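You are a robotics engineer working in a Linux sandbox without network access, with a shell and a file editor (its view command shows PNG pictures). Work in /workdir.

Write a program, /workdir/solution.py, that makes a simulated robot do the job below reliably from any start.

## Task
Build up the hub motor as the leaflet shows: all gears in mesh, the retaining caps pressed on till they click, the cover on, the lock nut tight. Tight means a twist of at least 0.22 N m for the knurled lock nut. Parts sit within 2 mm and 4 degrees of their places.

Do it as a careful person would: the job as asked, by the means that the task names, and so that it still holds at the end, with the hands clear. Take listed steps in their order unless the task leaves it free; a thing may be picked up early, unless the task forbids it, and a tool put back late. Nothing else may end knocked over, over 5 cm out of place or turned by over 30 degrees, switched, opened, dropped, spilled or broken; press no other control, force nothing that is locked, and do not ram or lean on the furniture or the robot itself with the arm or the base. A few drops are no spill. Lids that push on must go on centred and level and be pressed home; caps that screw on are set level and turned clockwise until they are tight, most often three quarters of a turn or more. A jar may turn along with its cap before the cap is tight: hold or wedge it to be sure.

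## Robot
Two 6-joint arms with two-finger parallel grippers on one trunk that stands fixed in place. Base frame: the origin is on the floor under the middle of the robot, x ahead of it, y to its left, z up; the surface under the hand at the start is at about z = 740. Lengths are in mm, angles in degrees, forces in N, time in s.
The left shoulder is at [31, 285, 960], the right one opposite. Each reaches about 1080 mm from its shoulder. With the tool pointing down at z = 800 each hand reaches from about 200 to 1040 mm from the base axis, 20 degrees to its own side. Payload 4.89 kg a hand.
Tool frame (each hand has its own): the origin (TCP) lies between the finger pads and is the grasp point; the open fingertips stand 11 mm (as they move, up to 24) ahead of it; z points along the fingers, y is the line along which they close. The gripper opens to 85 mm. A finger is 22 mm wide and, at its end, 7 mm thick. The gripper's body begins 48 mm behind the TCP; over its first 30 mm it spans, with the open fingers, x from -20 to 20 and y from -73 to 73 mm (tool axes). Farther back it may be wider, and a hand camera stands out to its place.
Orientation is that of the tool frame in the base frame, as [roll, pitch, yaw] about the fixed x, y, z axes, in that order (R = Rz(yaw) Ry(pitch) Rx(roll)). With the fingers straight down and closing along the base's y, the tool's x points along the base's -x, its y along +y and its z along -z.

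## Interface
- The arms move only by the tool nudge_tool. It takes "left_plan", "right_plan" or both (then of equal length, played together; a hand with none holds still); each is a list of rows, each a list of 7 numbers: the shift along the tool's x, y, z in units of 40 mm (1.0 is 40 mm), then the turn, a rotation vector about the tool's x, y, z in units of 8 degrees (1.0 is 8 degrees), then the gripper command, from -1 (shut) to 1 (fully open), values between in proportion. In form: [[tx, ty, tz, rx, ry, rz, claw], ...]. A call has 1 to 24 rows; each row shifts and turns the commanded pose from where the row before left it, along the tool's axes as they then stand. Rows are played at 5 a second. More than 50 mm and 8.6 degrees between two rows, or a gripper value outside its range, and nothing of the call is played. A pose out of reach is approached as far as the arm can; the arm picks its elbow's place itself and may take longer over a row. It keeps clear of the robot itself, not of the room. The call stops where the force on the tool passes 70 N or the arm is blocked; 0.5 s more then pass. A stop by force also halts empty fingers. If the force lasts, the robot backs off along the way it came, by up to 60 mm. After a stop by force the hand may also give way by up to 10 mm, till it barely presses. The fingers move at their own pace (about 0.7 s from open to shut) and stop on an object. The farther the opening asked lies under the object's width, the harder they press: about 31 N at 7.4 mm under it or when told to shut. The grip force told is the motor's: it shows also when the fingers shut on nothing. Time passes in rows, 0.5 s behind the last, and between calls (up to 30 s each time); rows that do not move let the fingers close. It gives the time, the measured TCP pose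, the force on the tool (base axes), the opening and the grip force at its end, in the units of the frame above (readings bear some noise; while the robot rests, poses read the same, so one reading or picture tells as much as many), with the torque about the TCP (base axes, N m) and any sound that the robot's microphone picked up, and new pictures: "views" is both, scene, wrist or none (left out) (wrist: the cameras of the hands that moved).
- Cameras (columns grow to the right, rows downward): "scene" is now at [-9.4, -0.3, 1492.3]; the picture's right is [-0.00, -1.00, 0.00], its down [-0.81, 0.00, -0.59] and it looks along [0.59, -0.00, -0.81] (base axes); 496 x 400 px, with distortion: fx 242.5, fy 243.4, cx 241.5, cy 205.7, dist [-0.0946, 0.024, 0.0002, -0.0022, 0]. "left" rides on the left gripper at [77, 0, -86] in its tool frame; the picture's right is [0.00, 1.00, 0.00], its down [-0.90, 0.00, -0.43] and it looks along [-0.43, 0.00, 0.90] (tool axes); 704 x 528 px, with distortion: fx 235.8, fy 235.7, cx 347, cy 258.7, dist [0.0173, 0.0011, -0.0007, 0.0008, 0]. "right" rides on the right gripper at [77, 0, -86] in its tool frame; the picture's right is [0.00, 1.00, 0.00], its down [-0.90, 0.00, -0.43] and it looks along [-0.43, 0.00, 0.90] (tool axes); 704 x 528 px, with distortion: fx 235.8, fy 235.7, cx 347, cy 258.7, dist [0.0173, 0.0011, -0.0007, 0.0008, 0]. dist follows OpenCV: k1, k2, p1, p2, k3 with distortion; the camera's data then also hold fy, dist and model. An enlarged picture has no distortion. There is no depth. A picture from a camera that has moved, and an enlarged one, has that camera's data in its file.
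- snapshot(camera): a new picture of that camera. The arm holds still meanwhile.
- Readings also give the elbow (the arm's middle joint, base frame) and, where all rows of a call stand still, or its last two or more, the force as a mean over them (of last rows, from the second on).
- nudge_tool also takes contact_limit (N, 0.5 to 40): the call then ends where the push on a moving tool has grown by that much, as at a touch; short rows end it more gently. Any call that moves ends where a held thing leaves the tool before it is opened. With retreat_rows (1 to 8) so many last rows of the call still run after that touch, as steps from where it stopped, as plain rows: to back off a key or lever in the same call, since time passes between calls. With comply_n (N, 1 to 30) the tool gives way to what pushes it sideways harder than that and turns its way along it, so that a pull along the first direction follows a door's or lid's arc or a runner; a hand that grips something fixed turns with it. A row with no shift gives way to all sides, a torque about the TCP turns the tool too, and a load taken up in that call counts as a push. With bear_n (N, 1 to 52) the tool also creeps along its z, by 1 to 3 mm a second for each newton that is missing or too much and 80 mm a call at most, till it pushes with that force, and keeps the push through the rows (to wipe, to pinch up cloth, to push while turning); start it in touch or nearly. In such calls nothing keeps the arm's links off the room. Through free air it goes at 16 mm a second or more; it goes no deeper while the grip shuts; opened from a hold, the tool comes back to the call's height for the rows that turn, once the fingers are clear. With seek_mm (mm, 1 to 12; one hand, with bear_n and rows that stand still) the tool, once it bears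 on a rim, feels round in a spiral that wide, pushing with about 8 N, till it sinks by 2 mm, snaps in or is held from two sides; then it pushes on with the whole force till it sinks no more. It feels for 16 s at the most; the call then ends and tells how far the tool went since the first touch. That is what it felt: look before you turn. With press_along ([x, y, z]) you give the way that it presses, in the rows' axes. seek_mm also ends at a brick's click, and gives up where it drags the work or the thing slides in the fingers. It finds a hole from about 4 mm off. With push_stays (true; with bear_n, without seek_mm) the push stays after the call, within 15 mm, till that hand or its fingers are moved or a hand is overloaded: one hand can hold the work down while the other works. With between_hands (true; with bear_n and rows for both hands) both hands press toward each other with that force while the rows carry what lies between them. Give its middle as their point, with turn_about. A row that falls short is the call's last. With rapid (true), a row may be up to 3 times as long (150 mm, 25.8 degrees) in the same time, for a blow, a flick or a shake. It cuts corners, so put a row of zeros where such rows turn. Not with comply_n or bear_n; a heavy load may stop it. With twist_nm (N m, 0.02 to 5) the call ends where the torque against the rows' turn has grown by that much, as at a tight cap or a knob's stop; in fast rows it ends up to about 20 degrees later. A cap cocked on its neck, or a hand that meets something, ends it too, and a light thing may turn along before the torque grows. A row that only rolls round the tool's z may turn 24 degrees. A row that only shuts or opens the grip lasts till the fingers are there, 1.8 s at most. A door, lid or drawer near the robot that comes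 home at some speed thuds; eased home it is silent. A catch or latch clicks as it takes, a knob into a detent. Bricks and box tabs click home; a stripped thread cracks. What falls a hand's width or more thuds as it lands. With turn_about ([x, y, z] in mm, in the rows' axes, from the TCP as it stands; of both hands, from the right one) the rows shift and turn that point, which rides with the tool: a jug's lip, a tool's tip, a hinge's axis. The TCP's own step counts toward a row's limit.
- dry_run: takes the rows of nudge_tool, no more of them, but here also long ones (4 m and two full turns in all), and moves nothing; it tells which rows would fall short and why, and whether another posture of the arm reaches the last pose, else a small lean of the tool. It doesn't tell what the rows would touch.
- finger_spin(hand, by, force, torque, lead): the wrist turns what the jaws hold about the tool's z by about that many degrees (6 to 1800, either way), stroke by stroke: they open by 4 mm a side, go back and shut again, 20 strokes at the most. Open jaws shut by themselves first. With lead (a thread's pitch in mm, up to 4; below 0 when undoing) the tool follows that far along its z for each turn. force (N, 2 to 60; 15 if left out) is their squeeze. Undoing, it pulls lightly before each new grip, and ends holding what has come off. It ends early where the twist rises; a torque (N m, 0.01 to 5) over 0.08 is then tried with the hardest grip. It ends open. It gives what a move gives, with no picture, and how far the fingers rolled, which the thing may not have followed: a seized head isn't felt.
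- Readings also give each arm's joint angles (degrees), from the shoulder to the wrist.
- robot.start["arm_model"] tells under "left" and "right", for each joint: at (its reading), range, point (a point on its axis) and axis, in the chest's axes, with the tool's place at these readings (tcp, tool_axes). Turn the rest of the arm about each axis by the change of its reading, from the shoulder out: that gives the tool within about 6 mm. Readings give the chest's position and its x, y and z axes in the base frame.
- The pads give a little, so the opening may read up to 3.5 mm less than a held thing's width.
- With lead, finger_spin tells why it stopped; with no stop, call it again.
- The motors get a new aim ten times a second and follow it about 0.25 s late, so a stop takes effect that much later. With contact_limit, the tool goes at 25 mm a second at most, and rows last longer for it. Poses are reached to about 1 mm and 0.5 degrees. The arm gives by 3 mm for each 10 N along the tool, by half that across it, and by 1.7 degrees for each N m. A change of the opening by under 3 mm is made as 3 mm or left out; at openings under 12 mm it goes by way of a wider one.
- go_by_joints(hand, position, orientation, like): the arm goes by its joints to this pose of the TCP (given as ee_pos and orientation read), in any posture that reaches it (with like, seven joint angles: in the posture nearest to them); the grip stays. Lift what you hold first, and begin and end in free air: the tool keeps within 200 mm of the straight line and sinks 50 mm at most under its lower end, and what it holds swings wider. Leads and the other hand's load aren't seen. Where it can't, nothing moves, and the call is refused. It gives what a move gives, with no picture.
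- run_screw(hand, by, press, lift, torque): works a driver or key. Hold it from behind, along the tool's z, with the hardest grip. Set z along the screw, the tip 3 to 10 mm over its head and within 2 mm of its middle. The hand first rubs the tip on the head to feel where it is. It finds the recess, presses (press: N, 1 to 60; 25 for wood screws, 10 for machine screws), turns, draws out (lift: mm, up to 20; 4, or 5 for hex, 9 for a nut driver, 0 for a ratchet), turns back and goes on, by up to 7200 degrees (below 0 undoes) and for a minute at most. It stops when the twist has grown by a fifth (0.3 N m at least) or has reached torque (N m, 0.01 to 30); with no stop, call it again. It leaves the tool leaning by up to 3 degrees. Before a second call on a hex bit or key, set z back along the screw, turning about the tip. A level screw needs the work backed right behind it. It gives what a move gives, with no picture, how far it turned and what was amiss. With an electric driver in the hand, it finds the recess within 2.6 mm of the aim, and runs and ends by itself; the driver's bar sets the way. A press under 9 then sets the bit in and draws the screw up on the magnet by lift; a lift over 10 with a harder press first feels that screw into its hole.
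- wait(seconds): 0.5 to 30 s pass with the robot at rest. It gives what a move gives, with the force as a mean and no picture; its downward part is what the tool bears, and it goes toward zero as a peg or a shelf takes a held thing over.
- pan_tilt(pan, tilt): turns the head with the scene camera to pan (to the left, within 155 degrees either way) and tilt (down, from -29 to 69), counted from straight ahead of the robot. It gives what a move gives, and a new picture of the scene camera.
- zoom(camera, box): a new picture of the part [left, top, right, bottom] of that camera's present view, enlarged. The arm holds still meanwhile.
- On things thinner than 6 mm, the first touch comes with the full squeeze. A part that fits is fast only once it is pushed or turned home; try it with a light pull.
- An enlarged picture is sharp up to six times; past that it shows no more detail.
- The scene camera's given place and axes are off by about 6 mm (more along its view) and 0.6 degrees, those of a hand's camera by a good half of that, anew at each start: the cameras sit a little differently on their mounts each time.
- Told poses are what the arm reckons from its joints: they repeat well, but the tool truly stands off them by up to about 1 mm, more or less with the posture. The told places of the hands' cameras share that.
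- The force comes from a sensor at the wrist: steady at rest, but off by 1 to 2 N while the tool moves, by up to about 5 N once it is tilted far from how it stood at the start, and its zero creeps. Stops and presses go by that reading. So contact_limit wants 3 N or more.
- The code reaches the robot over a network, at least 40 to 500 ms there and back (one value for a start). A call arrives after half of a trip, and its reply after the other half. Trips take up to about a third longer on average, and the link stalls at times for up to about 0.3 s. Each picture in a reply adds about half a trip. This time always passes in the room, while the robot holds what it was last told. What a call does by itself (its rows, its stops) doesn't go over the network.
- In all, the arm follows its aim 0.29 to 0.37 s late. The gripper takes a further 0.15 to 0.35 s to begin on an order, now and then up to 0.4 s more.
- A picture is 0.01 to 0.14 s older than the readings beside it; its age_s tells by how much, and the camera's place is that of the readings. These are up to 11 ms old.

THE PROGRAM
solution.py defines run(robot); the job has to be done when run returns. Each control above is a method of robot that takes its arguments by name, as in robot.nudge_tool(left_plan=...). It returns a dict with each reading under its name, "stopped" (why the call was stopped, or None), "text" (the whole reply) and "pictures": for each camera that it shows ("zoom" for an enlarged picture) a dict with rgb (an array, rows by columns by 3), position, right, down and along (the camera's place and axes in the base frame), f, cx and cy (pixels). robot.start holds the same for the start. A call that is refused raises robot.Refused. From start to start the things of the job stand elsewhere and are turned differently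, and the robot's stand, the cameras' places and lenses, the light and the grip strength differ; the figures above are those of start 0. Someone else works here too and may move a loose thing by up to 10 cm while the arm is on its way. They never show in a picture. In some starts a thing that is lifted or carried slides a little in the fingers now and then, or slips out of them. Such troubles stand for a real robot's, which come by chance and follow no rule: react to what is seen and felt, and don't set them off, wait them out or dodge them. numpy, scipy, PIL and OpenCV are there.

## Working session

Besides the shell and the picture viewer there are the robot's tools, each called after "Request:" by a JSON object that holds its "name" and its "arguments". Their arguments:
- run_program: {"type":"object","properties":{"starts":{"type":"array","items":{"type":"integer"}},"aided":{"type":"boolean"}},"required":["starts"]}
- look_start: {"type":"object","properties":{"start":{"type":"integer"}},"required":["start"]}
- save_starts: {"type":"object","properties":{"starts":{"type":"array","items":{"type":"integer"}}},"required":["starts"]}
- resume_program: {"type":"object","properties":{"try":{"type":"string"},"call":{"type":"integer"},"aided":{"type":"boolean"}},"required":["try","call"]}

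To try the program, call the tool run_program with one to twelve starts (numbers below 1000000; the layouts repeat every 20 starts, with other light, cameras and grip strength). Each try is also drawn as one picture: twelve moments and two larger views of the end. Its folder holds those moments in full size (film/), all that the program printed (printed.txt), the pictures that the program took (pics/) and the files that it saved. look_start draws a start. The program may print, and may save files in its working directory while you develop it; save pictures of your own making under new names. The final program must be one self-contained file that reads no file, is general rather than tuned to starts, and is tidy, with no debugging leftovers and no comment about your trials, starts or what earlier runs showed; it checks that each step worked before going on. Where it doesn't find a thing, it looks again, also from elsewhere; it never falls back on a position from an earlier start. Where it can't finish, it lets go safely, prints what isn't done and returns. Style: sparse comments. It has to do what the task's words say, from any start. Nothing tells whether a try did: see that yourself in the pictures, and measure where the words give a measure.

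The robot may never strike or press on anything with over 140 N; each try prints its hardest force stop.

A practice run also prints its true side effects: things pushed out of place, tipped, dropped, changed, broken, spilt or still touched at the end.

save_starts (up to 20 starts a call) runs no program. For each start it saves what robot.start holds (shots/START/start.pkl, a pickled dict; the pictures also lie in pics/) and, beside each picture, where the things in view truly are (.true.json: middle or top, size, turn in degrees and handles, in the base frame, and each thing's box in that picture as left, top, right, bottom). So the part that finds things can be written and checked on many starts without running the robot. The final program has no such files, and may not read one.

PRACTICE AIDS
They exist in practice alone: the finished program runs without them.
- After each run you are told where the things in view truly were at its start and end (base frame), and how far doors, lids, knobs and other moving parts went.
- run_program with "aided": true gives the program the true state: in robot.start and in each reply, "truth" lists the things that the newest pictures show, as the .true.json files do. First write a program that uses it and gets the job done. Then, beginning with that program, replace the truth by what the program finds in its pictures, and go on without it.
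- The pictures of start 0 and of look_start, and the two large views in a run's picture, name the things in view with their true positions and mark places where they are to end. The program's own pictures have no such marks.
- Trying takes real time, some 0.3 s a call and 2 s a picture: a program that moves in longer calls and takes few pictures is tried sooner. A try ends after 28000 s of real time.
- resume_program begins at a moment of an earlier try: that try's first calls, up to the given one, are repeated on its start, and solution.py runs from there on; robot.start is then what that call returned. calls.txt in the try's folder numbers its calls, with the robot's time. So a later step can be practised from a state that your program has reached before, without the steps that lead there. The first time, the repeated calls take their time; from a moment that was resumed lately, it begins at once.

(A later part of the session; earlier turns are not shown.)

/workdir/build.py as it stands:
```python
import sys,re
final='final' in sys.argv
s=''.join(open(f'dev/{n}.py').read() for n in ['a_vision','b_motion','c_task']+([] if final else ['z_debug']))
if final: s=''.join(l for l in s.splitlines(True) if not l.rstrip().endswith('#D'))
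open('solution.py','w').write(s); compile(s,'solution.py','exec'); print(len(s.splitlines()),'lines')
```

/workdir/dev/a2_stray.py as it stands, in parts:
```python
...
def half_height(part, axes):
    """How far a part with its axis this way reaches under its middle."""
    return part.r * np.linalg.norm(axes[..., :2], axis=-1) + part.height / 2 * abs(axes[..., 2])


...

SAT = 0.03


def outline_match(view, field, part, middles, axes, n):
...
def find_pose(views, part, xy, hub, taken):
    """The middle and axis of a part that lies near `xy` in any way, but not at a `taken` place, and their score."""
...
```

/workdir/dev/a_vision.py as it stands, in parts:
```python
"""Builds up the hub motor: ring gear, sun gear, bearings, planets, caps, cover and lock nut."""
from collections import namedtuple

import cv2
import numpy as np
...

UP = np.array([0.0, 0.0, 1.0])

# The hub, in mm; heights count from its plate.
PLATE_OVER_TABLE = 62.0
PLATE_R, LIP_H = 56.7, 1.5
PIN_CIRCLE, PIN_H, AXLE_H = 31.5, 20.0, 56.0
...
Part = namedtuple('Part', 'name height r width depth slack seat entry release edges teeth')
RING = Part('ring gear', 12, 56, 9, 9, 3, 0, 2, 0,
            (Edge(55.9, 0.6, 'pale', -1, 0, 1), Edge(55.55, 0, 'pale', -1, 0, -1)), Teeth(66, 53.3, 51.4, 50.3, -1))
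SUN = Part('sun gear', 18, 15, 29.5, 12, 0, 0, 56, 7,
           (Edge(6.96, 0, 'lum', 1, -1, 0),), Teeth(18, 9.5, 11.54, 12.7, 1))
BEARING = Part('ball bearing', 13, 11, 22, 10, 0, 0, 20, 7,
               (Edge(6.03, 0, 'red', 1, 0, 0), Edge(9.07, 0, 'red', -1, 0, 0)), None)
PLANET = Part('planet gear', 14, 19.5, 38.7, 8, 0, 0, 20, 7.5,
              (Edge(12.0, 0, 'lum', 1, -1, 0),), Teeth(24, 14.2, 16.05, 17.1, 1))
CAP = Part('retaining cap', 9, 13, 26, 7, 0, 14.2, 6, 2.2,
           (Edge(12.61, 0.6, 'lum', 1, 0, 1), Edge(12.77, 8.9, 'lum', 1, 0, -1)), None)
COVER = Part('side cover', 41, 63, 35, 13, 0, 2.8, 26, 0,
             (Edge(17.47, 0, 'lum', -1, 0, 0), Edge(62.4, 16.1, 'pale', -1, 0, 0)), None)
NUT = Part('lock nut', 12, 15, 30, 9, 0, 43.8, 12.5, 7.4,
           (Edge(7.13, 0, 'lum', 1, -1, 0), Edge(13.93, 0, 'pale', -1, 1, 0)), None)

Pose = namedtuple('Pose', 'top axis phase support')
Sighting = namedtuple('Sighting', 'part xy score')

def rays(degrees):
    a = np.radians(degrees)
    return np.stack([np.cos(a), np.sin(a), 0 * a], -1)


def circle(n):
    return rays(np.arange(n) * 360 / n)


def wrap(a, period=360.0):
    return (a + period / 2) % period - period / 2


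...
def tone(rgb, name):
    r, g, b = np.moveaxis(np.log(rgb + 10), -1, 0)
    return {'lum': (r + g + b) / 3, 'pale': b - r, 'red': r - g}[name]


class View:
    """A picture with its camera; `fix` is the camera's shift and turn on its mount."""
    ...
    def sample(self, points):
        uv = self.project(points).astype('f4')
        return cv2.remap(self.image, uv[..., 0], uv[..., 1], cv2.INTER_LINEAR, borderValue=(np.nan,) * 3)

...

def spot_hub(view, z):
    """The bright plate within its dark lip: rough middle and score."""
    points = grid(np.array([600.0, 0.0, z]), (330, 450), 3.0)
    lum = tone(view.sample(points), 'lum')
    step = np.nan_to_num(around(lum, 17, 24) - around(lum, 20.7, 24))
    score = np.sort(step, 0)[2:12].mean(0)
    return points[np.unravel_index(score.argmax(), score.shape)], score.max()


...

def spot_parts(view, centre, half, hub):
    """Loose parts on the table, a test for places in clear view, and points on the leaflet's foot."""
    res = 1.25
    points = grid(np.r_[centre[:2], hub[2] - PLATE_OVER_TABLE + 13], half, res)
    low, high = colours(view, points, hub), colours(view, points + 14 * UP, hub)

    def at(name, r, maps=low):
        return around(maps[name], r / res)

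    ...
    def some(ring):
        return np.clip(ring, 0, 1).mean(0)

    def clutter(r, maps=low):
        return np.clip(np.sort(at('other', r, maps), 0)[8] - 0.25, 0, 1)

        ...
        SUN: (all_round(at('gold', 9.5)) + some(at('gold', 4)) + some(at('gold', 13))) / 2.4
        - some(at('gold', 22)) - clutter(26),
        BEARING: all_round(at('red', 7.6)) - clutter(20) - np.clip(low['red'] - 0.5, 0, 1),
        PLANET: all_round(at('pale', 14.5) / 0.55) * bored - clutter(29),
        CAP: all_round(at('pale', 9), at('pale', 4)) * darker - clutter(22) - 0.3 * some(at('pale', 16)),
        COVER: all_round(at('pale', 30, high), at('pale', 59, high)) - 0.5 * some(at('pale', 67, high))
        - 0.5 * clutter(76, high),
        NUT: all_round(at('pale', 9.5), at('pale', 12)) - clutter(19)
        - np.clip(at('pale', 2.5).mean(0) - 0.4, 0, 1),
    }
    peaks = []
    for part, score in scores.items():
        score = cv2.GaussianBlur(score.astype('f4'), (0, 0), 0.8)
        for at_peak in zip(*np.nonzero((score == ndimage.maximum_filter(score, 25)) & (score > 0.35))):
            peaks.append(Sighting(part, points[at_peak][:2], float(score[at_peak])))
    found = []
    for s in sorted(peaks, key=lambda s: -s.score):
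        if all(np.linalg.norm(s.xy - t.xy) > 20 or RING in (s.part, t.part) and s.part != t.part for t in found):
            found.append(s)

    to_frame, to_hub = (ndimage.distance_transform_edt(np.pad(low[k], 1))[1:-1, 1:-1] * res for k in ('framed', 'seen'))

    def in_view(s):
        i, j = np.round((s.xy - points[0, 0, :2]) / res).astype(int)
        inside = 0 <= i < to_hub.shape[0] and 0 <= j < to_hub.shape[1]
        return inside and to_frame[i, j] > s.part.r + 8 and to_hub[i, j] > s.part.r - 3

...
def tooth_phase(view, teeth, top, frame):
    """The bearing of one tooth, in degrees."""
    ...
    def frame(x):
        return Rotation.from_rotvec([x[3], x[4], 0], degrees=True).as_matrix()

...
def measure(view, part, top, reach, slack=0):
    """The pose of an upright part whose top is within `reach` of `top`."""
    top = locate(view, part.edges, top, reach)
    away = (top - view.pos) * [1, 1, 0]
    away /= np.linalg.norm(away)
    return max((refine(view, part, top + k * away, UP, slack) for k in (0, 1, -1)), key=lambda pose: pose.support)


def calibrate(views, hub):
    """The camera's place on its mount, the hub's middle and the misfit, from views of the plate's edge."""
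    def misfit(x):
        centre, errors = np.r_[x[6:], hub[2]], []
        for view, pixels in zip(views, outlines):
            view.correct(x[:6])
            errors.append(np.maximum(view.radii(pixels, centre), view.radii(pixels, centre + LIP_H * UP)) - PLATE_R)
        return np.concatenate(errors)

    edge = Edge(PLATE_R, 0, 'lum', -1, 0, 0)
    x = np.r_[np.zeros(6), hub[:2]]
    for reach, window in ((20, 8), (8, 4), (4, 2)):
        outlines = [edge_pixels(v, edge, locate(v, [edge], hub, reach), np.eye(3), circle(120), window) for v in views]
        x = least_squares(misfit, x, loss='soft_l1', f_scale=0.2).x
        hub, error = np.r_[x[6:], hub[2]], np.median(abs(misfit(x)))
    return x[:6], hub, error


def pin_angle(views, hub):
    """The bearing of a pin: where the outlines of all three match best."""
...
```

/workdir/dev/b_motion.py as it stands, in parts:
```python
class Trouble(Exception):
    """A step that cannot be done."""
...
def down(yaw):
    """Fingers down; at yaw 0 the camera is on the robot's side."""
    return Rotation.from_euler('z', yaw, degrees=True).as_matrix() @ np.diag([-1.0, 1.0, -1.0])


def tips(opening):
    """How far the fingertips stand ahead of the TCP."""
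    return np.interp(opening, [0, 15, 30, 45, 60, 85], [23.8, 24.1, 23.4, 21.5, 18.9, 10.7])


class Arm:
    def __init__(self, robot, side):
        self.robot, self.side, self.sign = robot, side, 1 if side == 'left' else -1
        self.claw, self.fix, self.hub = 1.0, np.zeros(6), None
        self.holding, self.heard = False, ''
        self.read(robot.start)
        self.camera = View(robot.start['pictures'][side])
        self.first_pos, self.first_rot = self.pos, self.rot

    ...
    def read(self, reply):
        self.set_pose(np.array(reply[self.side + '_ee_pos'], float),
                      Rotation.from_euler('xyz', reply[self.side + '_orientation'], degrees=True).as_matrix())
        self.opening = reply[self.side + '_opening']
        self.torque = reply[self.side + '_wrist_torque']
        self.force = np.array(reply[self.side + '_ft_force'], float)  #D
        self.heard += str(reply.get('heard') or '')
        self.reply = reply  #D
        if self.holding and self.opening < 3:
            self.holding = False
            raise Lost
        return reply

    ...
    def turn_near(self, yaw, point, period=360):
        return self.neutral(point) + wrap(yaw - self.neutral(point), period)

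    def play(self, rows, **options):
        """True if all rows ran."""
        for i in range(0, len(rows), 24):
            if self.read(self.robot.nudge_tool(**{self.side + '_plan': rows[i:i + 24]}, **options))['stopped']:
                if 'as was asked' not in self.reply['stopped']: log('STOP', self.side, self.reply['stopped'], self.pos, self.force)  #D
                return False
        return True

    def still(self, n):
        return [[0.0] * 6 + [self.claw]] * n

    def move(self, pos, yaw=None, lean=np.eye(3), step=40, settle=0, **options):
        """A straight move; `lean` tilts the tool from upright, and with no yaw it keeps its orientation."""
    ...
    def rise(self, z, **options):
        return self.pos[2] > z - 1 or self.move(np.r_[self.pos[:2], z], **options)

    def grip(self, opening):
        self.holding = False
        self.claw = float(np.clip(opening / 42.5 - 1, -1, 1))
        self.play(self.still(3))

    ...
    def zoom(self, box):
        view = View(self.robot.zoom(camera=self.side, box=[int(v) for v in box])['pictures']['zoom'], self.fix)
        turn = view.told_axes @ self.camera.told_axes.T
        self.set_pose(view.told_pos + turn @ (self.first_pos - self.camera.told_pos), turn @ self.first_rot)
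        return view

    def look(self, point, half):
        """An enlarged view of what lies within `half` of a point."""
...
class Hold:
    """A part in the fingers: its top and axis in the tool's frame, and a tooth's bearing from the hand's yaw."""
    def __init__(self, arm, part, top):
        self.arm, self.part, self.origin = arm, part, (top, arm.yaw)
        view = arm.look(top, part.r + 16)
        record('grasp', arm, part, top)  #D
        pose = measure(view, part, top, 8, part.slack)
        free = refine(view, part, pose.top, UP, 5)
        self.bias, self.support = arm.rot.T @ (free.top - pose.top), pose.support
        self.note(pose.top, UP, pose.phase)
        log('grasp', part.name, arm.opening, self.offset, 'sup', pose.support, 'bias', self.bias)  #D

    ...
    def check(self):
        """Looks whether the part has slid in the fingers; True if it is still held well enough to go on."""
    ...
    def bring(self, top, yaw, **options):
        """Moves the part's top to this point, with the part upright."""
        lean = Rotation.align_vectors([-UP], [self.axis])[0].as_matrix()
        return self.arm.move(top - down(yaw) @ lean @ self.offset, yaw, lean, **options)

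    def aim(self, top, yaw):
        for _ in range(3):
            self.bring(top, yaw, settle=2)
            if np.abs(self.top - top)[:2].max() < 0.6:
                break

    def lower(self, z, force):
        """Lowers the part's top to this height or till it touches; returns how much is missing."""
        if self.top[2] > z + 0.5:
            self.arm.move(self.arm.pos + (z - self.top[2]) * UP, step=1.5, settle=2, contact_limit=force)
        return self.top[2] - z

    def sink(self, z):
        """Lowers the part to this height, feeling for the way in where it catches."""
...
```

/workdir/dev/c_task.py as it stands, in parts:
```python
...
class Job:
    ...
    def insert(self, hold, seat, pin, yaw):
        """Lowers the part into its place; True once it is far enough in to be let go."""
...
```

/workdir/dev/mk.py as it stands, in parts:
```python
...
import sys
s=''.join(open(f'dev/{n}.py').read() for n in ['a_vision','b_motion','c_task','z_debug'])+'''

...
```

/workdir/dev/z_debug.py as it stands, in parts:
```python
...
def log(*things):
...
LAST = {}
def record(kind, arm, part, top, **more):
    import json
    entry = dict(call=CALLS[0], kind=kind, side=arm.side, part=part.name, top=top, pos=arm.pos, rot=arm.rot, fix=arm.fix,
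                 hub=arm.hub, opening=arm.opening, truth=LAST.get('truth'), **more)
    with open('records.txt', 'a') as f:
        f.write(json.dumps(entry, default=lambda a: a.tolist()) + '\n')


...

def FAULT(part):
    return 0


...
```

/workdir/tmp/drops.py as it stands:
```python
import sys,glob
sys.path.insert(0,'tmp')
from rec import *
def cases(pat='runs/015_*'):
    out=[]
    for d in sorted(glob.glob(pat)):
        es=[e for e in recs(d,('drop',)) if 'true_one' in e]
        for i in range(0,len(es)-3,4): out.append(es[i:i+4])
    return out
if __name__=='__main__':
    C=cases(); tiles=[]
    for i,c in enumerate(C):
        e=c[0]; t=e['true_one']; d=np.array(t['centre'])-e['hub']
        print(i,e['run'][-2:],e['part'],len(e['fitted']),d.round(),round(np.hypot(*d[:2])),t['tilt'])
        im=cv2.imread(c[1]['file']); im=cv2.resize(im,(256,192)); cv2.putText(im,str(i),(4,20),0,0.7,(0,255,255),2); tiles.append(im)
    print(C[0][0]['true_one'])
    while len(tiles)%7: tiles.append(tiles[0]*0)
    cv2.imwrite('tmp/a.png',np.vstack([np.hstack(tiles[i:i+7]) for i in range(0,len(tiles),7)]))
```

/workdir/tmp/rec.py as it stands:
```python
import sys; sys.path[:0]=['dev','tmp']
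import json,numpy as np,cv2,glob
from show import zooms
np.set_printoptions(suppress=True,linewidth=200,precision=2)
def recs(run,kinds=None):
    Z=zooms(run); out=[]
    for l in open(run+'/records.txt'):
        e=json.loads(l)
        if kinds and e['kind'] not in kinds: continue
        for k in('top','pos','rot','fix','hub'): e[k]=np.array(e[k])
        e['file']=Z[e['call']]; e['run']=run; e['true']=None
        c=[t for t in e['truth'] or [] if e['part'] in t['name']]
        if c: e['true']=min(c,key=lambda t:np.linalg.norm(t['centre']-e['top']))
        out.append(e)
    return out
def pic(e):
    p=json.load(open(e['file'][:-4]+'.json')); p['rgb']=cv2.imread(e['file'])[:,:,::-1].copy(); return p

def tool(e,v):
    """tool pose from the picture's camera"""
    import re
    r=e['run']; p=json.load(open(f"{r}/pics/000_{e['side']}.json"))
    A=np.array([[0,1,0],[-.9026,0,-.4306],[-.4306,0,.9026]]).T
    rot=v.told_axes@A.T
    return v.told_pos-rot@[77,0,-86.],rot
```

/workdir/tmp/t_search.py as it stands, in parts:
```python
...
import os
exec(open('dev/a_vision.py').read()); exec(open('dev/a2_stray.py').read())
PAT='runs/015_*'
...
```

```bash
cd /workdir; python3 - <<'E'
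p='dev/a_vision.py'; s=open(p).read()
s=s.replace("""
Pose = namedtuple('Pose'""","""ODDMENT = Part('unknown thing', 20, 14, 0, 0, 0, 0, 0, 0, (), None)

Pose = namedtuple('Pose'""")
s=s.replace("""        - np.clip(at('pale', 2.5).mean(0) - 0.4, 0, 1),
""","""        - np.clip(at('pale', 2.5).mean(0) - 0.4, 0, 1),
        ODDMENT: 0.4 * some(np.r_[at('other', 2), at('other', 5)] / 0.5) - 0.5 * clutter(26),
""")
open(p,'w').write(s)
E
cat > tmp/t_hole.py <<'E'
import sys
sys.path.insert(0,'tmp')
from drops import *
exec(open('dev/a_vision.py').read())
C=cases()
def hollow(view, top):
    inner, face = (tone(view.sample(top + r * circle(24)[None]), 'lum') for r in (2.5, 8))
    return round(float(np.median(face)-np.percentile(inner,25)),2)
for i in (26,27,32,7,30,31,19,28,6):
    c=C[i]; t=c[0]['true_one']
    print(i,t['tilt'],[hollow(View(pic(x),x['fix']),np.array(t['centre'])+4.5*UP) for x in c])
h=[]
for d in sorted(glob.glob('runs/016_*')):
    for e in recs(d,('hover',)):
        if 'cap' in e['part']:
            v=View(pic(e),e['fix']); p=measure(v,CAP,e['top'],8); h.append(hollow(v,p.top))
print(np.sort(h))
for i in (0,4,10,13,25,34,33,9):
    c=C[i]; t=np.array(c[0]['true_one']['centre']); out=[]
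    for x in c:
        f,iv,_=spot_parts(View(pic(x),x['fix']),t,(60,60),x['hub'])
        out.append([(s.part.name[:3],round(s.score,2),int(np.linalg.norm(s.xy-t[:2]))) for s in f if np.linalg.norm(s.xy-t[:2])<25])
    print(i,c[0]['part'],out)
import collections
for d in sorted(glob.glob('runs/016_*'))[:6]:
    out=[]
    for e in recs(d,('survey',))[:4]:
        f,iv,_=spot_parts(View(pic(e),e['fix']),e['pos']+[15,0,0],(270,380),e['hub'])
        out+=[(s.xy-e['hub'][:2]).round().astype(int).tolist() for s in f if s.part is ODDMENT and iv(s) and s.xy[1]>-600]
    print(d,out)
E
python3 tmp/t_hole.py
```

```text
26 180 [0.97, 1.23, 0.84, 0.94]
27 180 [0.38, 0.99, 1.05, 0.82]
32 180 [1.21, 0.83, 1.27, 1.17]
7 0 [0.0, 0.01, -0.01, -0.0]
30 0 [-0.01, 0.01, 0.01, 0.0]
31 0 [0.02, -0.01, 0.02, 0.01]
19 3 [0.04, 0.0, 0.01, 0.02]
28 0 [0.0, 0.02, -0.01, 0.08]
6 22 [0.0, 0.02, 0.0, 0.01]
[-0.1  -0.08 -0.05 -0.03 -0.02 -0.02 -0.01 -0.01 -0.   -0.   -0.    0.01  0.01  0.02  0.02  0.02  0.02  0.02  0.02  0.04  0.04  0.05  0.05  0.05  0.05  0.05  0.06  0.06  0.06  0.06  0.08  0.09  0.11
  0.14]
0 sun gear [[('sun', 0.84, 1)], [('sun', 1.22, 1)], [('sun', 0.77, 1)], [('sun', 1.17, 1)]]
4 planet gear [[('unk', 0.39, 3)], [('unk', 0.39, 11)], [('unk', 0.39, 18), ('unk', 0.39, 10)], [('unk', 0.4, 6)]]
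10 sun gear [[('sun', 1.08, 1)], [('sun', 0.98, 1)], [('sun', 1.16, 1)], [('sun', 0.99, 1)]]
13 ball bearing [[('pla', 0.82, 2)], [('pla', 0.93, 1)], [('pla', 0.91, 1)], [('pla', 0.82, 2)]]
25 planet gear [[], [], [('unk', 0.4, 22)], []]
34 lock nut [[('unk', 0.4, 3)], [('unk', 0.4, 3)], [('unk', 0.4, 6)], [('unk', 0.4, 6)]]
33 side cover [[], [], [], []]
9 ring gear [[('rin', 0.66, 0)], [('rin', 0.86, 0)], [('rin', 0.75, 1)], [('rin', 0.79, 2)]]
runs/016_start41 [[-68, 68], [-138, 105], [-173, 124], [-195, 23], [-148, 28], [-130, 48], [-216, 38], [-229, 66], [-205, 115], [-68, -67], [-179, 18], [-158, 22], [62, -69]]
runs/016_start47 [[-156, 118], [-156, 207], [-221, 178], [-69, 67], [-67, -69], [62, -70]]
runs/016_start48 [[-164, 181], [-169, 160], [-148, 201], [-158, 125], [-140, 111], [-90, 114], [-69, 68], [-116, 210], [-65, 160], [-74, 186], [-69, -68], [61, -69]]
runs/016_start52 [[-68, 67], [-59, 200], [-26, 221], [-65, 152], [35, 160], [-20, 119], [1, 121], [33, 148], [38, 168], [-24, 118], [3, 219], [-68, -68], [62, -69]]
runs/016_start53 [[-68, 68], [-57, 193], [-13, 207], [-83, 204], [2, 237], [-94, 271], [-100, 241], [-33, 194], [0, 222], [-68, -67], [62, -68]]
runs/016_start54 [[-154, 166], [-127, 131], [-180, 67], [-131, 97], [-69, 67], [-227, 137], [-67, -69], [62, -69]]
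```

```bash
cd /workdir; python3 - <<'E'
def edit(p,pairs):
    s=open(p).read()
    for a,b in pairs:
        assert s.count(a)==1,(p,s.count(a),a)
        s=s.replace(a,b)
    open(p,'w').write(s)
edit('dev/a_vision.py',[
("PLATE_OVER_TABLE = 62.0\n","PLATE_OVER_TABLE = 62.0\n"),
("UP = np.array([0.0, 0.0, 1.0])\n","UP = np.array([0.0, 0.0, 1.0])\nTABLE_Z = 740.0\n"),
("""        if all(np.linalg.norm(s.xy - t.xy) > 20 or RING in (s.part, t.part) and s.part != t.part for t in found):
""","""        if all(apart(s, t) for t in found):
"""),
("""def spot_parts(""",'''def apart(a, b):
    """Whether two sightings can be two things."""
    distance = np.linalg.norm(a.xy - b.xy)
    if ODDMENT in (a.part, b.part):
        return distance > a.part.r + b.part.r
    return distance > 20 or (a.part is RING) != (b.part is RING)


def spot_parts('''),
("""def calibrate(""",'''def upside_down(view, top):
    """Whether the cap here shows its hole."""
    hole, face = (tone(view.sample(top + r * circle(24)[None]), 'lum') for r in (2.5, 8))
    return np.median(face) - np.percentile(hole, 25) > 0.3


def calibrate('''),
])
edit('dev/a2_stray.py',[("SAT = 0.03\n\n",""),("/ SAT,","/ 0.03,")])
edit('dev/b_motion.py',[
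('''def tips(''','''def pitched(degrees):
    """A lean of the tool that raises its camera."""
    return Rotation.from_euler('y', degrees, degrees=True).as_matrix()


def tips('''),
("self.holding, self.heard = False, ''","self.held_width, self.heard = 0, ''"),
("""        if self.holding and self.opening < 3:
            self.holding = False
""","""        if self.opening < self.held_width - 4:
            self.held_width = 0
"""),
("""        self.holding = False
        self.claw = float""","""        self.held_width = 0
        self.claw = float"""),
])
E
cat > dev/c_task.py <<'E'


TRAVEL = 190.0
NUT_PITCH, NUT_TORQUE = 1.25, 0.29
STEPS = [(RING, None), (SUN, None), *((part, k) for part in (BEARING, PLANET, CAP) for k in range(3)),
         (COVER, None), (NUT, None)]


def hand_hull(opening):
    """Points on the hand and on the camera's line of sight, in the tool's frame."""
    half = opening / 2
    corners = [(x, half + y, h) for x in (0, 5.5, 11) for y, h in ((0, 0), (7, 0), (13, 7))]
    corners += [(14, half + 22, 25), (16, half + 31, 45), (20, 0, 70), (20, 40, 70), (20, 73, 70), (55, 25, 105),
                (38, 25, 120), (55, 30, 200), (70, 50, 280)]
    points = [(sx * x, sy * y, h) for x, y, h in corners for sx in (1, -1) for sy in (1, -1)]
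    points += [(x, y, 105) for x in (65, 82, 98) for y in (-14, 0, 14)]
    points += [(15 + 62 * k, 0, 10 + 130 * k) for k in (0.2, 0.4, 0.6, 0.8)]
    return np.unique(points, axis=0) * [1, 1, -1] + tips(opening) * UP


def grasp_point(part, top, rot, axis=UP):
    """Where the TCP takes a part: across its middle, or the ring gear by its wall."""
    return top - (part.depth - 3) * axis + rot @ [0, -52 * (part is RING), 3 - tips(part.width)]


def bearing_of(vector):
    return np.degrees(np.arctan2(vector[1], vector[0]))


class Bench:
    """The two arms, and what they have seen of the hub and of the things round it."""

    def __init__(self, robot):
        self.robot = robot
        self.arms = [Arm(robot, 'left'), Arm(robot, 'right')]
        self.hub, self.pins = None, None
        self.sightings, self.misses, self.fitted, self.foot = [], [], [], np.zeros((0, 3))

    def nearest_arm(self, xy):
        return min(self.arms, key=lambda a: a.distance(xy))

    def park(self, arm):
        arm.rise(TABLE_Z + TRAVEL)
        arm.move(np.array([450, 450 * arm.sign, TABLE_Z + 320]), 0)

    def travel(self, arm, pos, yaw, lean=np.eye(3)):
        """Takes a hand to a pose, over everything on the table and with the other hand away."""
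        other = self.arms[arm is self.arms[0]]
        if other.pos[1] * other.sign < 440 or other.pos[2] < TABLE_Z + 310:
            self.park(other)
        safe = TABLE_Z + TRAVEL
        arm.rise(safe)
        arm.move(np.r_[pos[:2], max(safe, pos[2])], yaw, lean, settle=3 * int(pos[2] >= safe))
        if pos[2] < safe:
            arm.move(pos, yaw, lean, settle=3)

    def find_hub(self):
        pictures = self.robot.start['pictures']
        for attempt in range(3):
            if attempt:
                arm = self.arms[attempt - 1]
                self.travel(arm, np.array([560, 120 * arm.sign, TABLE_Z + 330]), 0)
                pictures = self.robot.snapshot(camera=arm.side)['pictures']
            self.hub, score = max((spot_hub(View(p)) for p in pictures.values()), key=lambda found: found[1])
            log('hub', self.hub, score)  #D
            if score > 0.5:
                return
        raise Trouble('the hub was not found')

    def learn_hub(self, arm):
        """Calibrates the hand's camera on the hub and feels the height of its axle."""
        for _ in range(3):
            hub, views = self.hub, []
            neutral = arm.neutral(hub)
            self.travel(arm, hub + 170 * UP, neutral)
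            for turn, shift in ((0, (0, 0, 170)), (0, (50, 0, 130)), (0, (0, 60, 130)), (0, (0, -60, 130)),
                                (90, (0, 0, 95)), (-90, (0, 0, 95)), (0, (0, 0, 95))):
                arm.move(hub + shift, neutral + turn, settle=3)
                views.append(arm.look(hub + 10 * UP, 76))
            _, hub, _ = calibrate(views, hub)
            arm.grip(0)
            arm.move(hub + (AXLE_H + tips(0) + 10) * UP, neutral)
            touched = not arm.move(hub + (AXLE_H + tips(0) - 10) * UP, step=1, contact_limit=4)
            hub[2] = arm.pos[2] - tips(0) - AXLE_H
            arm.rise(hub[2] + 130)
            arm.grip(85)
            fix, hub, error = calibrate(views, hub)
            log('cal', arm.side, fix, hub, error, touched)  #D
            if touched and error < 0.2:
                arm.fix, arm.hub, arm.table = fix, hub, hub[2] - PLATE_OVER_TABLE
                self.hub, self.pins = hub, pin_angle(views, hub) + np.array([0, 120, -120])
                return
            self.hub = np.r_[hub[:2], self.hub[2]]
        raise Trouble('the hub could not be measured')

    def survey(self, arm, xy, height):
        """Looks down from over this place and brings the list of loose parts up to date."""
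        self.travel(arm, np.r_[xy, arm.table + height], 0)
        if arm.claw < 1:
            arm.grip(85)
        view = arm.zoom([160, 30, 544, 318] if height > TRAVEL else [171, 60, 523, 324])
        record('survey', arm, RING, arm.pos, height=height)  #D
        half = (270, 380) if height > TRAVEL else (180, 220)
        found, in_view, foot = spot_parts(view, arm.pos + [15, 0, 0], half, arm.hub)
        self.foot = np.r_[self.foot, np.reshape(foot, (-1, 3))]
        found = [s for s in found if in_view(s) and s.xy[1] > -600 and self.leaflet_gap(np.r_[s.xy, 0][None]) > 5]
        self.sightings = found + [s for s in self.sightings if not in_view(s) and all(apart(s, t) for t in found)]
        log('survey', arm.side, arm.pos, [(s.part.name[:3], s.xy.round().tolist(), round(s.score, 2)) for s in found])  #D
        return found

    def lookout(self, xy):
        """Where the hand goes to see this place with the hub out of the way."""
        away = xy - self.hub[:2]
        distance = np.linalg.norm(away)
        return xy + [60, 0] + 25 * away / distance if distance < 150 else xy

    def misses_at(self, part, xy):
        return sum(m.part is part and np.linalg.norm(m.xy - xy) < 15 for m in self.misses)

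    def find(self, part, goal):
        """A fresh sighting of such a part on the table, best one near `goal`; None if there is none."""
        def merit(s):
            return min(s.score, 0.7) - 0.12 * self.misses_at(part, s.xy)

        places = [(dx, dy) for dy in (200, -200, 400, -400) for dx in (-130, 120)] + [(-230, 0), (130, 0)]
        for _ in range(30):
            known = [s for s in self.sightings if s.part is part and merit(s) > 0.3]
            if known:
                best = max(known, key=lambda s: merit(s) - np.linalg.norm(s.xy - goal) / 5000)
                for s in self.survey(self.nearest_arm(best.xy), self.lookout(best.xy), TRAVEL):
                    if s.part is part and merit(s) > 0.3 and np.linalg.norm(s.xy - best.xy) < 25:
                        return s
                self.sightings = [s for s in self.sightings if s is not best]
            elif places:
                xy = self.hub[:2] + places.pop(0)
                self.survey(self.nearest_arm(xy), xy, 320)
        return None

    def leaflet_gap(self, points):
        """How far points (x, y, height over the table) stay from the leaflet, which leans back."""
        behind = self.foot[abs(self.foot[:, 1] - self.hub[1]) < 150]
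        if len(behind) < 5:
            return np.inf
        foot = self.foot[abs(self.foot[:, 0] - np.median(behind[:, 0])) < 18]
        slope, x0 = np.polyfit(foot[:, 1], foot[:, 0], 1)
        x, y, height = points.T
        return np.max([x0 + slope * y + 0.5 * height - x, foot[:, 1].min() - y, y - foot[:, 1].max()], 0).min()

    def gaps(self, points, but=None):
        """The room that each point (x, y, height over the table) has from all things but the sighting `but`."""
        hub, plate = self.hub[:2], PLATE_OVER_TABLE
        posts = [(hub, 0, 77, plate - 2), (hub, 0, 60, plate), (hub, 0, 7, plate + AXLE_H)]
        posts += [(hub + PIN_CIRCLE * u[:2], 0, 4, plate + PIN_H) for u in rays(self.pins)]
        posts += [(hub + 71 * u[:2], 0, 28, 21) for u in rays(self.pins[0] + np.array([45, 135, 225, 315]))]
        posts += [(hub + 81 * u[:2], 0, 15, 8) for u in rays(self.pins[0] + np.array([0, 180]))]
        things = [(part, seat[:2], plate + part.seat + part.height) for part, seat in self.fitted]
        things += [(s.part, s.xy, s.part.height) for s in self.sightings if not but or apart(s, but)]
        for part, xy, h in things:
            posts += [(xy, 0, 18, h), (xy, 0, part.r, h - 16)] if part is COVER else [(xy, 50 * (part is RING), part.r, h)]
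        room = np.inf
        for xy, inner, outer, h in posts:
            off = np.linalg.norm(points[:, :2] - xy, axis=1)
            room = np.minimum(room, np.max([off - outer, inner - off - 99 * (not inner), points[:, 2] - h], 0))
        return room

    def spot_stray(self, arm, part, xy, taken):
        """Looks at a place from four sides; the middle and axis of such a part there, or None."""
        views = []
        for yaw in arm.neutral(xy) + np.array([-135, -45, 45, 135]):
            self.travel(arm, np.r_[xy, arm.table + 260] - 50 * rays(yaw), yaw)
            if arm.claw < 1:
                arm.grip(85)
            views.append(arm.look(np.r_[xy, arm.table + 40], 90 + part.r))
            record('drop', arm, part, np.r_[xy, 0], fitted=[(p.name, s) for p, s in self.fitted], pins=self.pins)  #D
        taken = taken + [seat - part.height / 2 * UP for other, seat in self.fitted if other is part]
        middle, axis, score = find_pose(views, part, xy, arm.hub, taken)
        log('stray', part.name, xy - arm.hub[:2], middle - arm.hub, axis, score, true_near(part, middle))  #D
        if part is not COVER and axis[2] < 0:
            axis = -axis
        if part is CAP and sum(upside_down(view, middle + CAP.height / 2 * axis) for view in views) > 1:
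            axis = -axis
        return (middle, axis) if score > (0.42 if part is COVER else 0.52) else None


class Job(Bench):
    """The steps of the work."""

    def __init__(self, robot):
        super().__init__(robot)
        self.hold, self.ring_phase, self.sun_phase = None, 0.0, 0.0

    def grasp_yaw(self, arm, seen, top, liked):
        hull = hand_hull(seen.part.width + 14)

        def merit(yaw):
            points = grasp_point(seen.part, top, down(yaw)) - arm.table * UP + hull @ down(yaw).T
            return min(self.gaps(points, seen).min(), self.leaflet_gap(points), 14) - abs(yaw - liked) / 40

        return max((y for y in liked + np.arange(-300, 300, 5) if abs(y - arm.neutral(top)) < 160), key=merit)

    def pick(self, part, goal, liked):
        """Takes such a part from the table; None if that fails."""
        for turn in (0, 0, 50, -50, 100):
            seen = self.find(part, goal)
            if not seen:
                break
            arm = self.nearest_arm(seen.xy)
            top = np.r_[seen.xy, arm.table + part.height]
            yaw = self.grasp_yaw(arm, seen, top, liked + turn)
            arm.grip(part.width + 14)
            self.travel(arm, grasp_point(part, top, down(yaw)) + 32 * UP, yaw)
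            view = arm.look(top, part.r + 16)
            pose = measure(view, part, top, 8, part.slack)
            record('hover', arm, part, top)  #D
            log('hover', part.name, yaw, pose.top - top, pose.support)  #D
            self.misses.append(seen)
            if pose.support < 0.45 or part is CAP and upside_down(view, pose.top):
                continue
            top = np.r_[pose.top[:2], top[2]]
            if part.teeth:  # so that the pads lie on teeth and do not wedge between them
                pitch = 360 / part.teeth.n
                yaw += wrap(pose.phase + (part is not RING) * pitch / 2 - 90 - yaw, pitch)
            grasp = grasp_point(part, top, down(yaw))
            arm.move(grasp + 18 * UP, yaw, settle=1)
            if arm.move(grasp, step=3, contact_limit=5):
                arm.grip(0)
                if abs(arm.opening - part.width + 0.5) < 2.5:
                    hold = Hold(arm, part, top)
                    if hold.support > 0.4 and abs(hold.offset[0]) < 6:
                        self.sightings = [s for s in self.sightings if s is not seen]
                        self.misses = [m for m in self.misses if apart(m, seen)]
                        arm.held_width, arm.heard = arm.opening, ''
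                        return hold
                arm.grip(part.width + 14)
            log('MISSED', part.name, arm.opening, arm.pos - grasp)  #D
        return None

    def carry(self, hold, seat, pin, yaw):
        """Takes the part low over the table and round the hub, then up and over its place."""
        arm, part = hold.arm, hold.part
        start, away = hold.top, hold.top - arm.hub
        radius, turn = part.r + 112, 0 if pin is None else wrap(pin - bearing_of(away))
        turn = turn - np.clip(turn, -40, 40)
        if not turn:
            radius = min(radius, np.linalg.norm(away[:2]))
        corners = arm.hub + radius * rays(bearing_of(away) + np.linspace(0, turn, 1 + int(np.ceil(abs(turn) / 35))))
        stops = np.r_[[start], corners] * [1, 1, 0]
        way = np.concatenate([np.linspace(a, b, 2 + int(np.linalg.norm(b - a) / 8)) for a, b in zip(stops, stops[1:])])
        body = np.r_[hand_hull(part.width) @ arm.rot.T + arm.pos - start + part.height * UP, part.r * circle(24)]
        swept = (way[:, None] + body).reshape(-1, 3)
        low = next((h for h in range(27, 130, 3) if self.gaps(swept + h * UP).min() > 7), 130)
        log('carry', low, turn)  #D
        high = arm.hub[2] + (AXLE_H if pin is None else PIN_H) + 8 + part.height
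        hold.trail = [(np.r_[p[:2], arm.table + low + part.height], arm.yaw) for p in stops]
        hold.trail.append((np.r_[stops[-1, :2], max(high, hold.trail[0][0][2])], arm.yaw))
        for top, facing in hold.trail:
            hold.bring(top, facing, step=20)
            FAULT(self, hold, 'way')  #D
        hold.bring(top, yaw, settle=1)
        if not hold.check():
            return False
        hold.bring(top, yaw)
        FAULT(self, hold, 'hub', seat)  #D
        hold.bring(np.r_[seat[:2], top[2]], yaw, step=15)
        return True

    def put_back(self, hold):
        """Returns a part along the way it came and lets go of it."""
        arm, origin = hold.arm, hold.origin
        log('PUT BACK')  #D
        hold.bring(np.r_[hold.top[:2], hold.trail[-1][0][2] + 6], arm.yaw, step=5, contact_limit=12)
        for top, facing in hold.trail[::-1]:
            hold.bring(top + 6 * UP, facing, step=20)
        hold.lower(origin[2] - 8, 5)
        arm.grip(hold.part.width + 14)
        self.sightings.append(Sighting(hold.part, origin[:2], 1.0))

    def stray_grasp(self, arm, part, middle, axis, tried):
        """The TCP, yaw and pitch to take a part at any tilt with, and the pitch to lay it down with."""
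        hull, options = hand_hull(part.width + 10), []
        hull = np.concatenate([hull - back * UP for back in (0, 15, 30)])
        stray = Sighting(part, middle[:2], 1.0)
        beneath = any(s.part is not part and s.score > 0.6 and not apart(s, stray) for s in self.sightings)
        for yaw in arm.neutral(middle) + np.arange(-160, 161, 8):
            skew, tilt = abs(rays(yaw + 90) @ axis), np.degrees(np.arctan2(rays(yaw) @ axis, axis[2]))
            for pitch in range(-30, 61, 15) if skew < 0.22 else ():
                rot, upright = down(yaw) @ pitched(pitch), wrap(pitch - tilt)
                lay = np.clip(upright, -35, 55)
                for aside in (-7, -3.5, 0, 3.5, 7):
                    tcp = grasp_point(part, middle + part.height / 2 * axis, rot, axis) + aside * rot[:, 0]
                    points = tcp - arm.table * UP + hull @ rot.T
                    room = np.minimum(self.gaps(points, None if beneath else stray), points[:, 2])
                    crowding = np.log(np.exp(-room / 2).sum() + np.exp(-self.leaflet_gap(points) / 2) + 0.3) * 2
                    awkward = (8 * skew + abs(aside) / 4 + max(0, abs(upright - lay) - 25) / 8 + max(0, pitch - 30) / 15
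                               + min(abs(upright), 90) * part.r / 400
                               + sum(3 * (abs(wrap(yaw - y)) < 20 and pitch == p) for y, p in tried))
                    options.append((crowding + awkward, tcp, yaw, pitch, lay))
        log('stray grasp', *min(options, key=lambda option: option[0]))  #D
        return min(options, key=lambda option: option[0])[1:]

    def free_spot(self, arm, part, lay):
        """A place with room for the part, and for the hand at this pitch."""
        hull = hand_hull(part.width + 10) - tips(part.width) * UP

        def merit(spot):
            points = spot + np.r_[hull @ (down(arm.neutral(spot)) @ pitched(lay)).T, part.r * circle(16), [0 * UP]]
            return min(self.gaps(points).min(), self.leaflet_gap(points), 50) - abs(arm.distance(spot) - 560) / 10

        spots = np.concatenate([self.hub * [1, 1, 0] + r * circle(24) for r in (170, 210, 250, 290)])
        return max((spot for spot in spots if spot[0] > 380), key=merit)

    def lay_flat(self, arm, part, middle, axis, tried):
        """Moves a part to a free spot, as upright as the hand can; where it ends and its axis, or None."""
        tcp, yaw, pitch, lay = self.stray_grasp(arm, part, middle, axis, tried)
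        tried.append((yaw, pitch))
        before = tcp - 30 * (down(yaw) @ pitched(pitch))[:, 2]
        arm.grip(part.width + 10)
        self.travel(arm, np.r_[before[:2], arm.table + TRAVEL], yaw, pitched(pitch))
        if arm.move(before, step=5, settle=1, contact_limit=6):
            arm.move(tcp, yaw, pitched(pitch), step=2, contact_limit=5)
        if np.linalg.norm(arm.pos - tcp) < 5:
            arm.grip(0)
        log('stray grip', arm.pos - tcp, arm.opening, arm.force)  #D
        if not -4 < arm.opening - part.width < 3:
            arm.grip(part.width + 10)
            arm.move(before, step=5, contact_limit=15)
            return None
        offset, axis = arm.rot.T @ (middle - arm.pos), arm.rot.T @ axis
        arm.held_width = arm.opening
        try:
            if not arm.rise(arm.hub[2] + AXLE_H + part.r + 40, step=5, contact_limit=20):
                arm.move(tcp, step=5, contact_limit=5)
                arm.grip(part.width + 10)
                return None
            self.sightings = [s for s in self.sightings if s.part is not part or np.linalg.norm(s.xy - middle[:2]) > 25]
            spot = self.free_spot(arm, part, lay)
            rot = down(arm.neutral(spot)) @ pitched(lay)
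            pos = spot + (arm.table + half_height(part, rot @ axis)) * UP - rot @ offset
            self.travel(arm, pos + 30 * UP, arm.neutral(spot), pitched(lay))
            arm.move(pos - 6 * UP, step=2, contact_limit=5)
            log('stray laid', arm.pos - pos, arm.force, rot @ axis)  #D
        except Lost:
            log('LOST stray')  #D
        arm.grip(part.width + 10)
        return (arm.pos + arm.rot @ offset)[:2], arm.rot @ axis

    def recover(self, part, xy, taken=()):
        """Looks for such a part lying in any way near a place, and leaves it flat on the table; True if so."""
        taken, tried, expected = list(taken), [], None
        for _ in range(8):
            arm = self.nearest_arm(xy)
            found = self.spot_stray(arm, part, xy, taken)
            if not found:
                break
            middle, axis = found
            if expected is not None and abs(axis[2]) < 0.5 and axis @ expected < 0:
                axis = -axis
            flat = axis[2] > 0.95 and abs(middle[2] - arm.table - part.height / 2) < 3.5
            if flat and self.misses_at(part, middle[:2]) < 2:
                self.sightings.append(Sighting(part, middle[:2], 1.0))
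                return True
            laid = self.lay_flat(arm, part, middle, axis, tried)
            if laid:
                (xy, expected), tried = laid, []
            elif len(tried) == 3:
                taken, tried = taken + [middle], []
        return False

    def search(self, part):
        """Looks for a part that cannot be picked up as usual, wherever something doubtful was seen."""
        doubtful = [m for m in self.misses[::-1] if m.part is part] + [Sighting(ODDMENT, self.hub[:2], 0)]
        doubtful += sorted(self.sightings, key=lambda s: (s.part is not part, s.score))
        places = []
        for s in doubtful:
            if len(places) < 12 and all(np.linalg.norm(s.xy - xy) > 50 for xy in places):
                places.append(s.xy)
        if not any(self.recover(part, xy) for xy in places):
            raise Trouble(f'no {part.name} was found that could be picked up')

    def look_in(self, arm):
        """A view of the hub from between two pins."""
        self.travel(arm, arm.hub + 95 * UP, arm.turn_near(self.pins[0] + 60, arm.hub, 120))
        arm.grip(85)
        return arm.look(arm.hub + 12 * UP, 70)

    def read_teeth(self, arm):
        view = self.look_in(arm)
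        self.ring_phase = measure(view, RING, arm.hub + RING.height * UP, 3).phase
        self.sun_phase = tooth_phase(view, SUN.teeth, arm.hub + SUN.height * UP, np.eye(3))
        log('teeth', self.ring_phase, self.sun_phase)  #D

    def mesh_yaws(self, hold, pin, yaw):
        """The yaws near this one at which a planet's teeth fit into the sun gear and into the ring gear."""
        ring = yaw + wrap(pin - (66 * (pin - self.ring_phase) / 360 + 0.5) * 15 - hold.phase - yaw, 15)
        sun = ring + wrap(pin + (18 * (pin - self.sun_phase) / 360 + 0.5) * 15 - hold.phase - ring, 15)
        return ring if any(part is PLANET for part, _ in self.fitted) else sun, ring

    def insert(self, hold, seat, pin, yaw):
        """Lowers the part into its place; True once it is far enough in to be let go."""
        part = hold.part
        over = seat + (part.entry + 5) * UP
        for _ in range(4):
            hold.bring(over, yaw, step=8, settle=2, contact_limit=10)
            if not hold.check():
                return False
            FAULT(self, hold, 'over', seat)  #D
            if part is PLANET:
                first, yaw = self.mesh_yaws(hold, pin, yaw)
                hold.aim(over, first)
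                if not hold.sink(seat[2] + 15):
                    continue
                hold.aim(np.r_[seat[:2], hold.top[2]], yaw)
            else:
                hold.aim(over, yaw)
            log('over', hold.top - seat, hold.arm.force)  #D
            done = hold.sink(seat[2] + part.release)
            log('down', hold.top - seat, hold.arm.force, done)  #D
            if done:
                return True
        return False

    def leave_ring(self, arm):
        """Draws the fingers off the ring gear, whose teeth may cling to them."""
        low, yaw = arm.pos, arm.yaw
        for opening in (14, 22, 28):
            arm.grip(opening)
            for swing in (4, -4, 0) if opening > 14 else ():
                arm.move(low, yaw + swing, settle=1)
            arm.rise(low[2] + 20, step=5)
            arm.grip(0)
            if arm.opening < 3:
                return
            log('STUCK')  #D
            arm.move(low, yaw, step=2, contact_limit=7)
        arm.grip(28)
        raise Trouble('the ring gear does not come off the fingers')

    def feel(self, arm, top, opening, force, yaw):
        """Presses the fingertips on a point; returns how high over it they end."""
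        goal = top + tips(opening) * UP
        arm.grip(opening)
        if not (arm.move(np.r_[goal[:2], arm.pos[2]], yaw, step=5, contact_limit=10)
                and arm.move(np.r_[goal[:2], min(arm.pos[2], goal[2] + 14)], step=4, contact_limit=5)):
            return np.inf
        if arm.move(goal + 4 * UP, step=2, contact_limit=4) and arm.move(goal - 4 * UP, step=1, contact_limit=4):
            return -np.inf
        arm.play(arm.still(10), bear_n=force)
        log('feel', arm.pos[2] - goal[2], arm.force)  #D
        return arm.pos[2] - goal[2]

    def press_ring(self, arm, seat):
        """Presses the ring gear down in three places, and in from where it rides on the lip; True once level."""
        yaw = arm.yaw
        for _ in range(3):
            level = True
            for way in rays(self.pins + 60):
                arm.rise(seat[2] + tips(0) + 16)
                height = self.feel(arm, seat + 53 * way, 0, 10, yaw)
                level = level and abs(height) < 0.7
                if 0.7 <= height < 4:
                    arm.move(arm.pos - 2 * way, step=0.5, bear_n=10)
            if level:
                return True
        return False

    def press_home(self, arm, part, seat):
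        """Presses a part that was let go into its place; True if it is felt to sit there."""
        if part is RING:
            return self.press_ring(arm, seat)
        yaw, opening = arm.yaw, {SUN: 15, BEARING: 11, PLANET: 25, CAP: 0, COVER: 17, NUT: 17}[part]
        for force in (35, 45) if part is CAP else (12, 20):
            arm.rise(seat[2] + part.release + tips(0) + 8, step=10)
            if -1.5 < self.feel(arm, seat, opening, force, yaw) < 0.8 and (part is not CAP or 'snap' in arm.heard):
                return True
        return False

    def tighten(self, arm, seat):
        """Spins the nut down and twists it on in small steps; True once it withstands the twist."""
        height, twist = NUT.release, 0
        for _ in range(7):
            grasp = grasp_point(NUT, seat + height * UP, down(0))
            arm.grip(NUT.width + 12)
            arm.move(grasp, arm.yaw, step=3, contact_limit=10)
            reply = arm.read(self.robot.finger_spin(hand=arm.side, by=900, lead=NUT_PITCH, torque=0.24, force=20))
            height = max(0, height - NUT_PITCH * reply.get('fingers rolled', 0) / 360)
            log('spin', arm.pos - seat, reply['stopped'], reply.get('fingers rolled'), height)  #D
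            if reply['stopped'] or not height:
                grasp = grasp_point(NUT, seat + (height - 1) * UP, down(0))
                arm.move(grasp, arm.neutral(seat) + 60, step=3, settle=2)
                twist = arm.twist(NUT_TORQUE)
                log('twist', twist, arm.yaw - arm.neutral(seat))  #D
                if twist > NUT_TORQUE - 0.04:
                    return True
        return False

    def place(self, hold, seat, pin, yaw):
        """Puts a held part in its place; True if it sits there, else it is left on the table if it is found."""
        arm, part = hold.arm, hold.part
        try:
            if not (self.carry(hold, seat, pin, yaw) and self.insert(hold, seat, pin, yaw)):
                self.put_back(hold)
                return False
            if part is RING:
                self.leave_ring(arm)
            else:
                arm.grip(part.width + 5)
            there, xy = True, seat[:2]
        except Lost:
            log('LOST', part.name, hold.top - arm.hub)  #D
            there, xy = np.linalg.norm((hold.top - seat)[:2]) < 6, hold.top[:2]
            arm.grip(part.width + 5)
            arm.rise(arm.pos[2] + 20, step=5)
        if there and (part is not NUT or self.tighten(arm, seat)) and self.press_home(arm, part, seat):
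            return True
        log('NOT THERE', part.name)  #D
        others = [np.r_[s.xy, arm.table + part.height / 2] for s in self.sightings if s.part is part]
        if not self.recover(part, xy, others) and 20 < np.linalg.norm(xy - self.hub[:2]) < 90 + part.r:
            self.recover(part, self.hub[:2], others)
        return False

    def fit(self, part, pin):
        yaw = self.pins[0] + 30 * (part is RING) if pin is None else wrap(pin, 180)
        aside = 0 if pin is None else rays(pin)
        for _ in range(10):
            if part is PLANET:
                self.read_teeth(self.hold.arm)
            hold = self.pick(part, (self.hub + 130 * aside)[:2], yaw)
            if not hold:
                self.search(part)
                continue
            self.hold = hold
            seat = hold.arm.hub + (part.seat + part.height) * UP + PIN_CIRCLE * aside
            if self.place(hold, seat, pin, yaw):
                self.fitted.append((part, seat))
                return
        raise Trouble(f'the {part.name} could not be put in')

    def assemble(self):
        self.find_hub()
        for arm in self.arms:
            self.learn_hub(arm)
            for dx in (-130, 120):
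                self.survey(arm, self.hub[:2] + [dx, 200 * arm.sign], 320)
        for part, pin in STEPS:
            self.fit(part, None if pin is None else self.pins[pin])

    def leave(self):
        """Puts down what is still held and takes both hands away."""
        for arm in sorted(self.arms, key=lambda a: a.pos[2]):
            with suppress(Lost, self.robot.Refused):
                if arm.held_width:
                    arm.move(np.r_[arm.pos[:2], TABLE_Z], step=3, contact_limit=5)
                    arm.grip(arm.opening + 10)
            with suppress(self.robot.Refused):
                self.park(arm)


def run(robot):
    job = Job(robot)
    try:
        job.assemble()
        print('The hub motor is built up.')
    except (Trouble, robot.Refused) as trouble:
        missing = ', '.join(part.name for part, _ in STEPS[len(job.fitted):])
        print(f'Not finished: {trouble}. Still to be fitted: {missing}.')
    job.leave()
E
python3 - <<'E'
def edit(p,pairs):
    s=open(p).read()
    for a,b in pairs:
        assert s.count(a)==1,(p,s.count(a),a)
        s=s.replace(a,b)
    open(p,'w').write(s)
edit('/workdir/dev/a_vision.py',[("from collections import namedtuple\n","from collections import namedtuple\nfrom contextlib import suppress\n"),
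("def spot_hub(view, z):","def spot_hub(view):"),("np.array([600.0, 0.0, z])","np.array([600.0, 0.0, TABLE_Z + PLATE_OVER_TABLE])")])
edit('/workdir/dev/b_motion.py',[("self.claw, self.fix, self.hub = 1.0, np.zeros(6), None","self.claw, self.fix, self.hub, self.table = 1.0, np.zeros(6), None, None"),
("= arm, part, (top, arm.yaw)","= arm, part, top")])
s=open('/workdir/dev/z_debug.py').read()
s=s[:s.index('def FAULT')]+'''def FAULT(job, hold, where, seat=None):
    pass


def true_near(part, point):
    near = [t for t in LAST.get('truth') or [] if part.name in t['name']]
    if near:
        t = min(near, key=lambda t: np.linalg.norm(t['centre'] - point))
        return f"true {(t['centre'] - point).round(1)} tilt {t['tilt']}"
'''
open('/workdir/dev/z_debug.py','w').write(s)
edit('/workdir/build.py',[("'a_vision',","'a_vision','a2_stray',")])
E
cat dev/mk.py; python3 build.py
```

```text
"""python3 dev/mk.py FILE : dev build + FILE appended (FILE defines run)"""
import sys
s=''.join(open(f'dev/{n}.py').read() for n in ['a_vision','b_motion','c_task','z_debug'])+'''

class Resumed(Counted):
    def __init__(self, robot):
        super().__init__(robot)
        self.start = dict(robot.nudge_tool(left_plan=[[0] * 6 + [CLAWS[0]]], right_plan=[[0] * 6 + [CLAWS[1]]], views='both'))
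'''+open(sys.argv[1]).read()
open('solution.py','w').write(s); compile(s,'s','exec')
1253 lines
```

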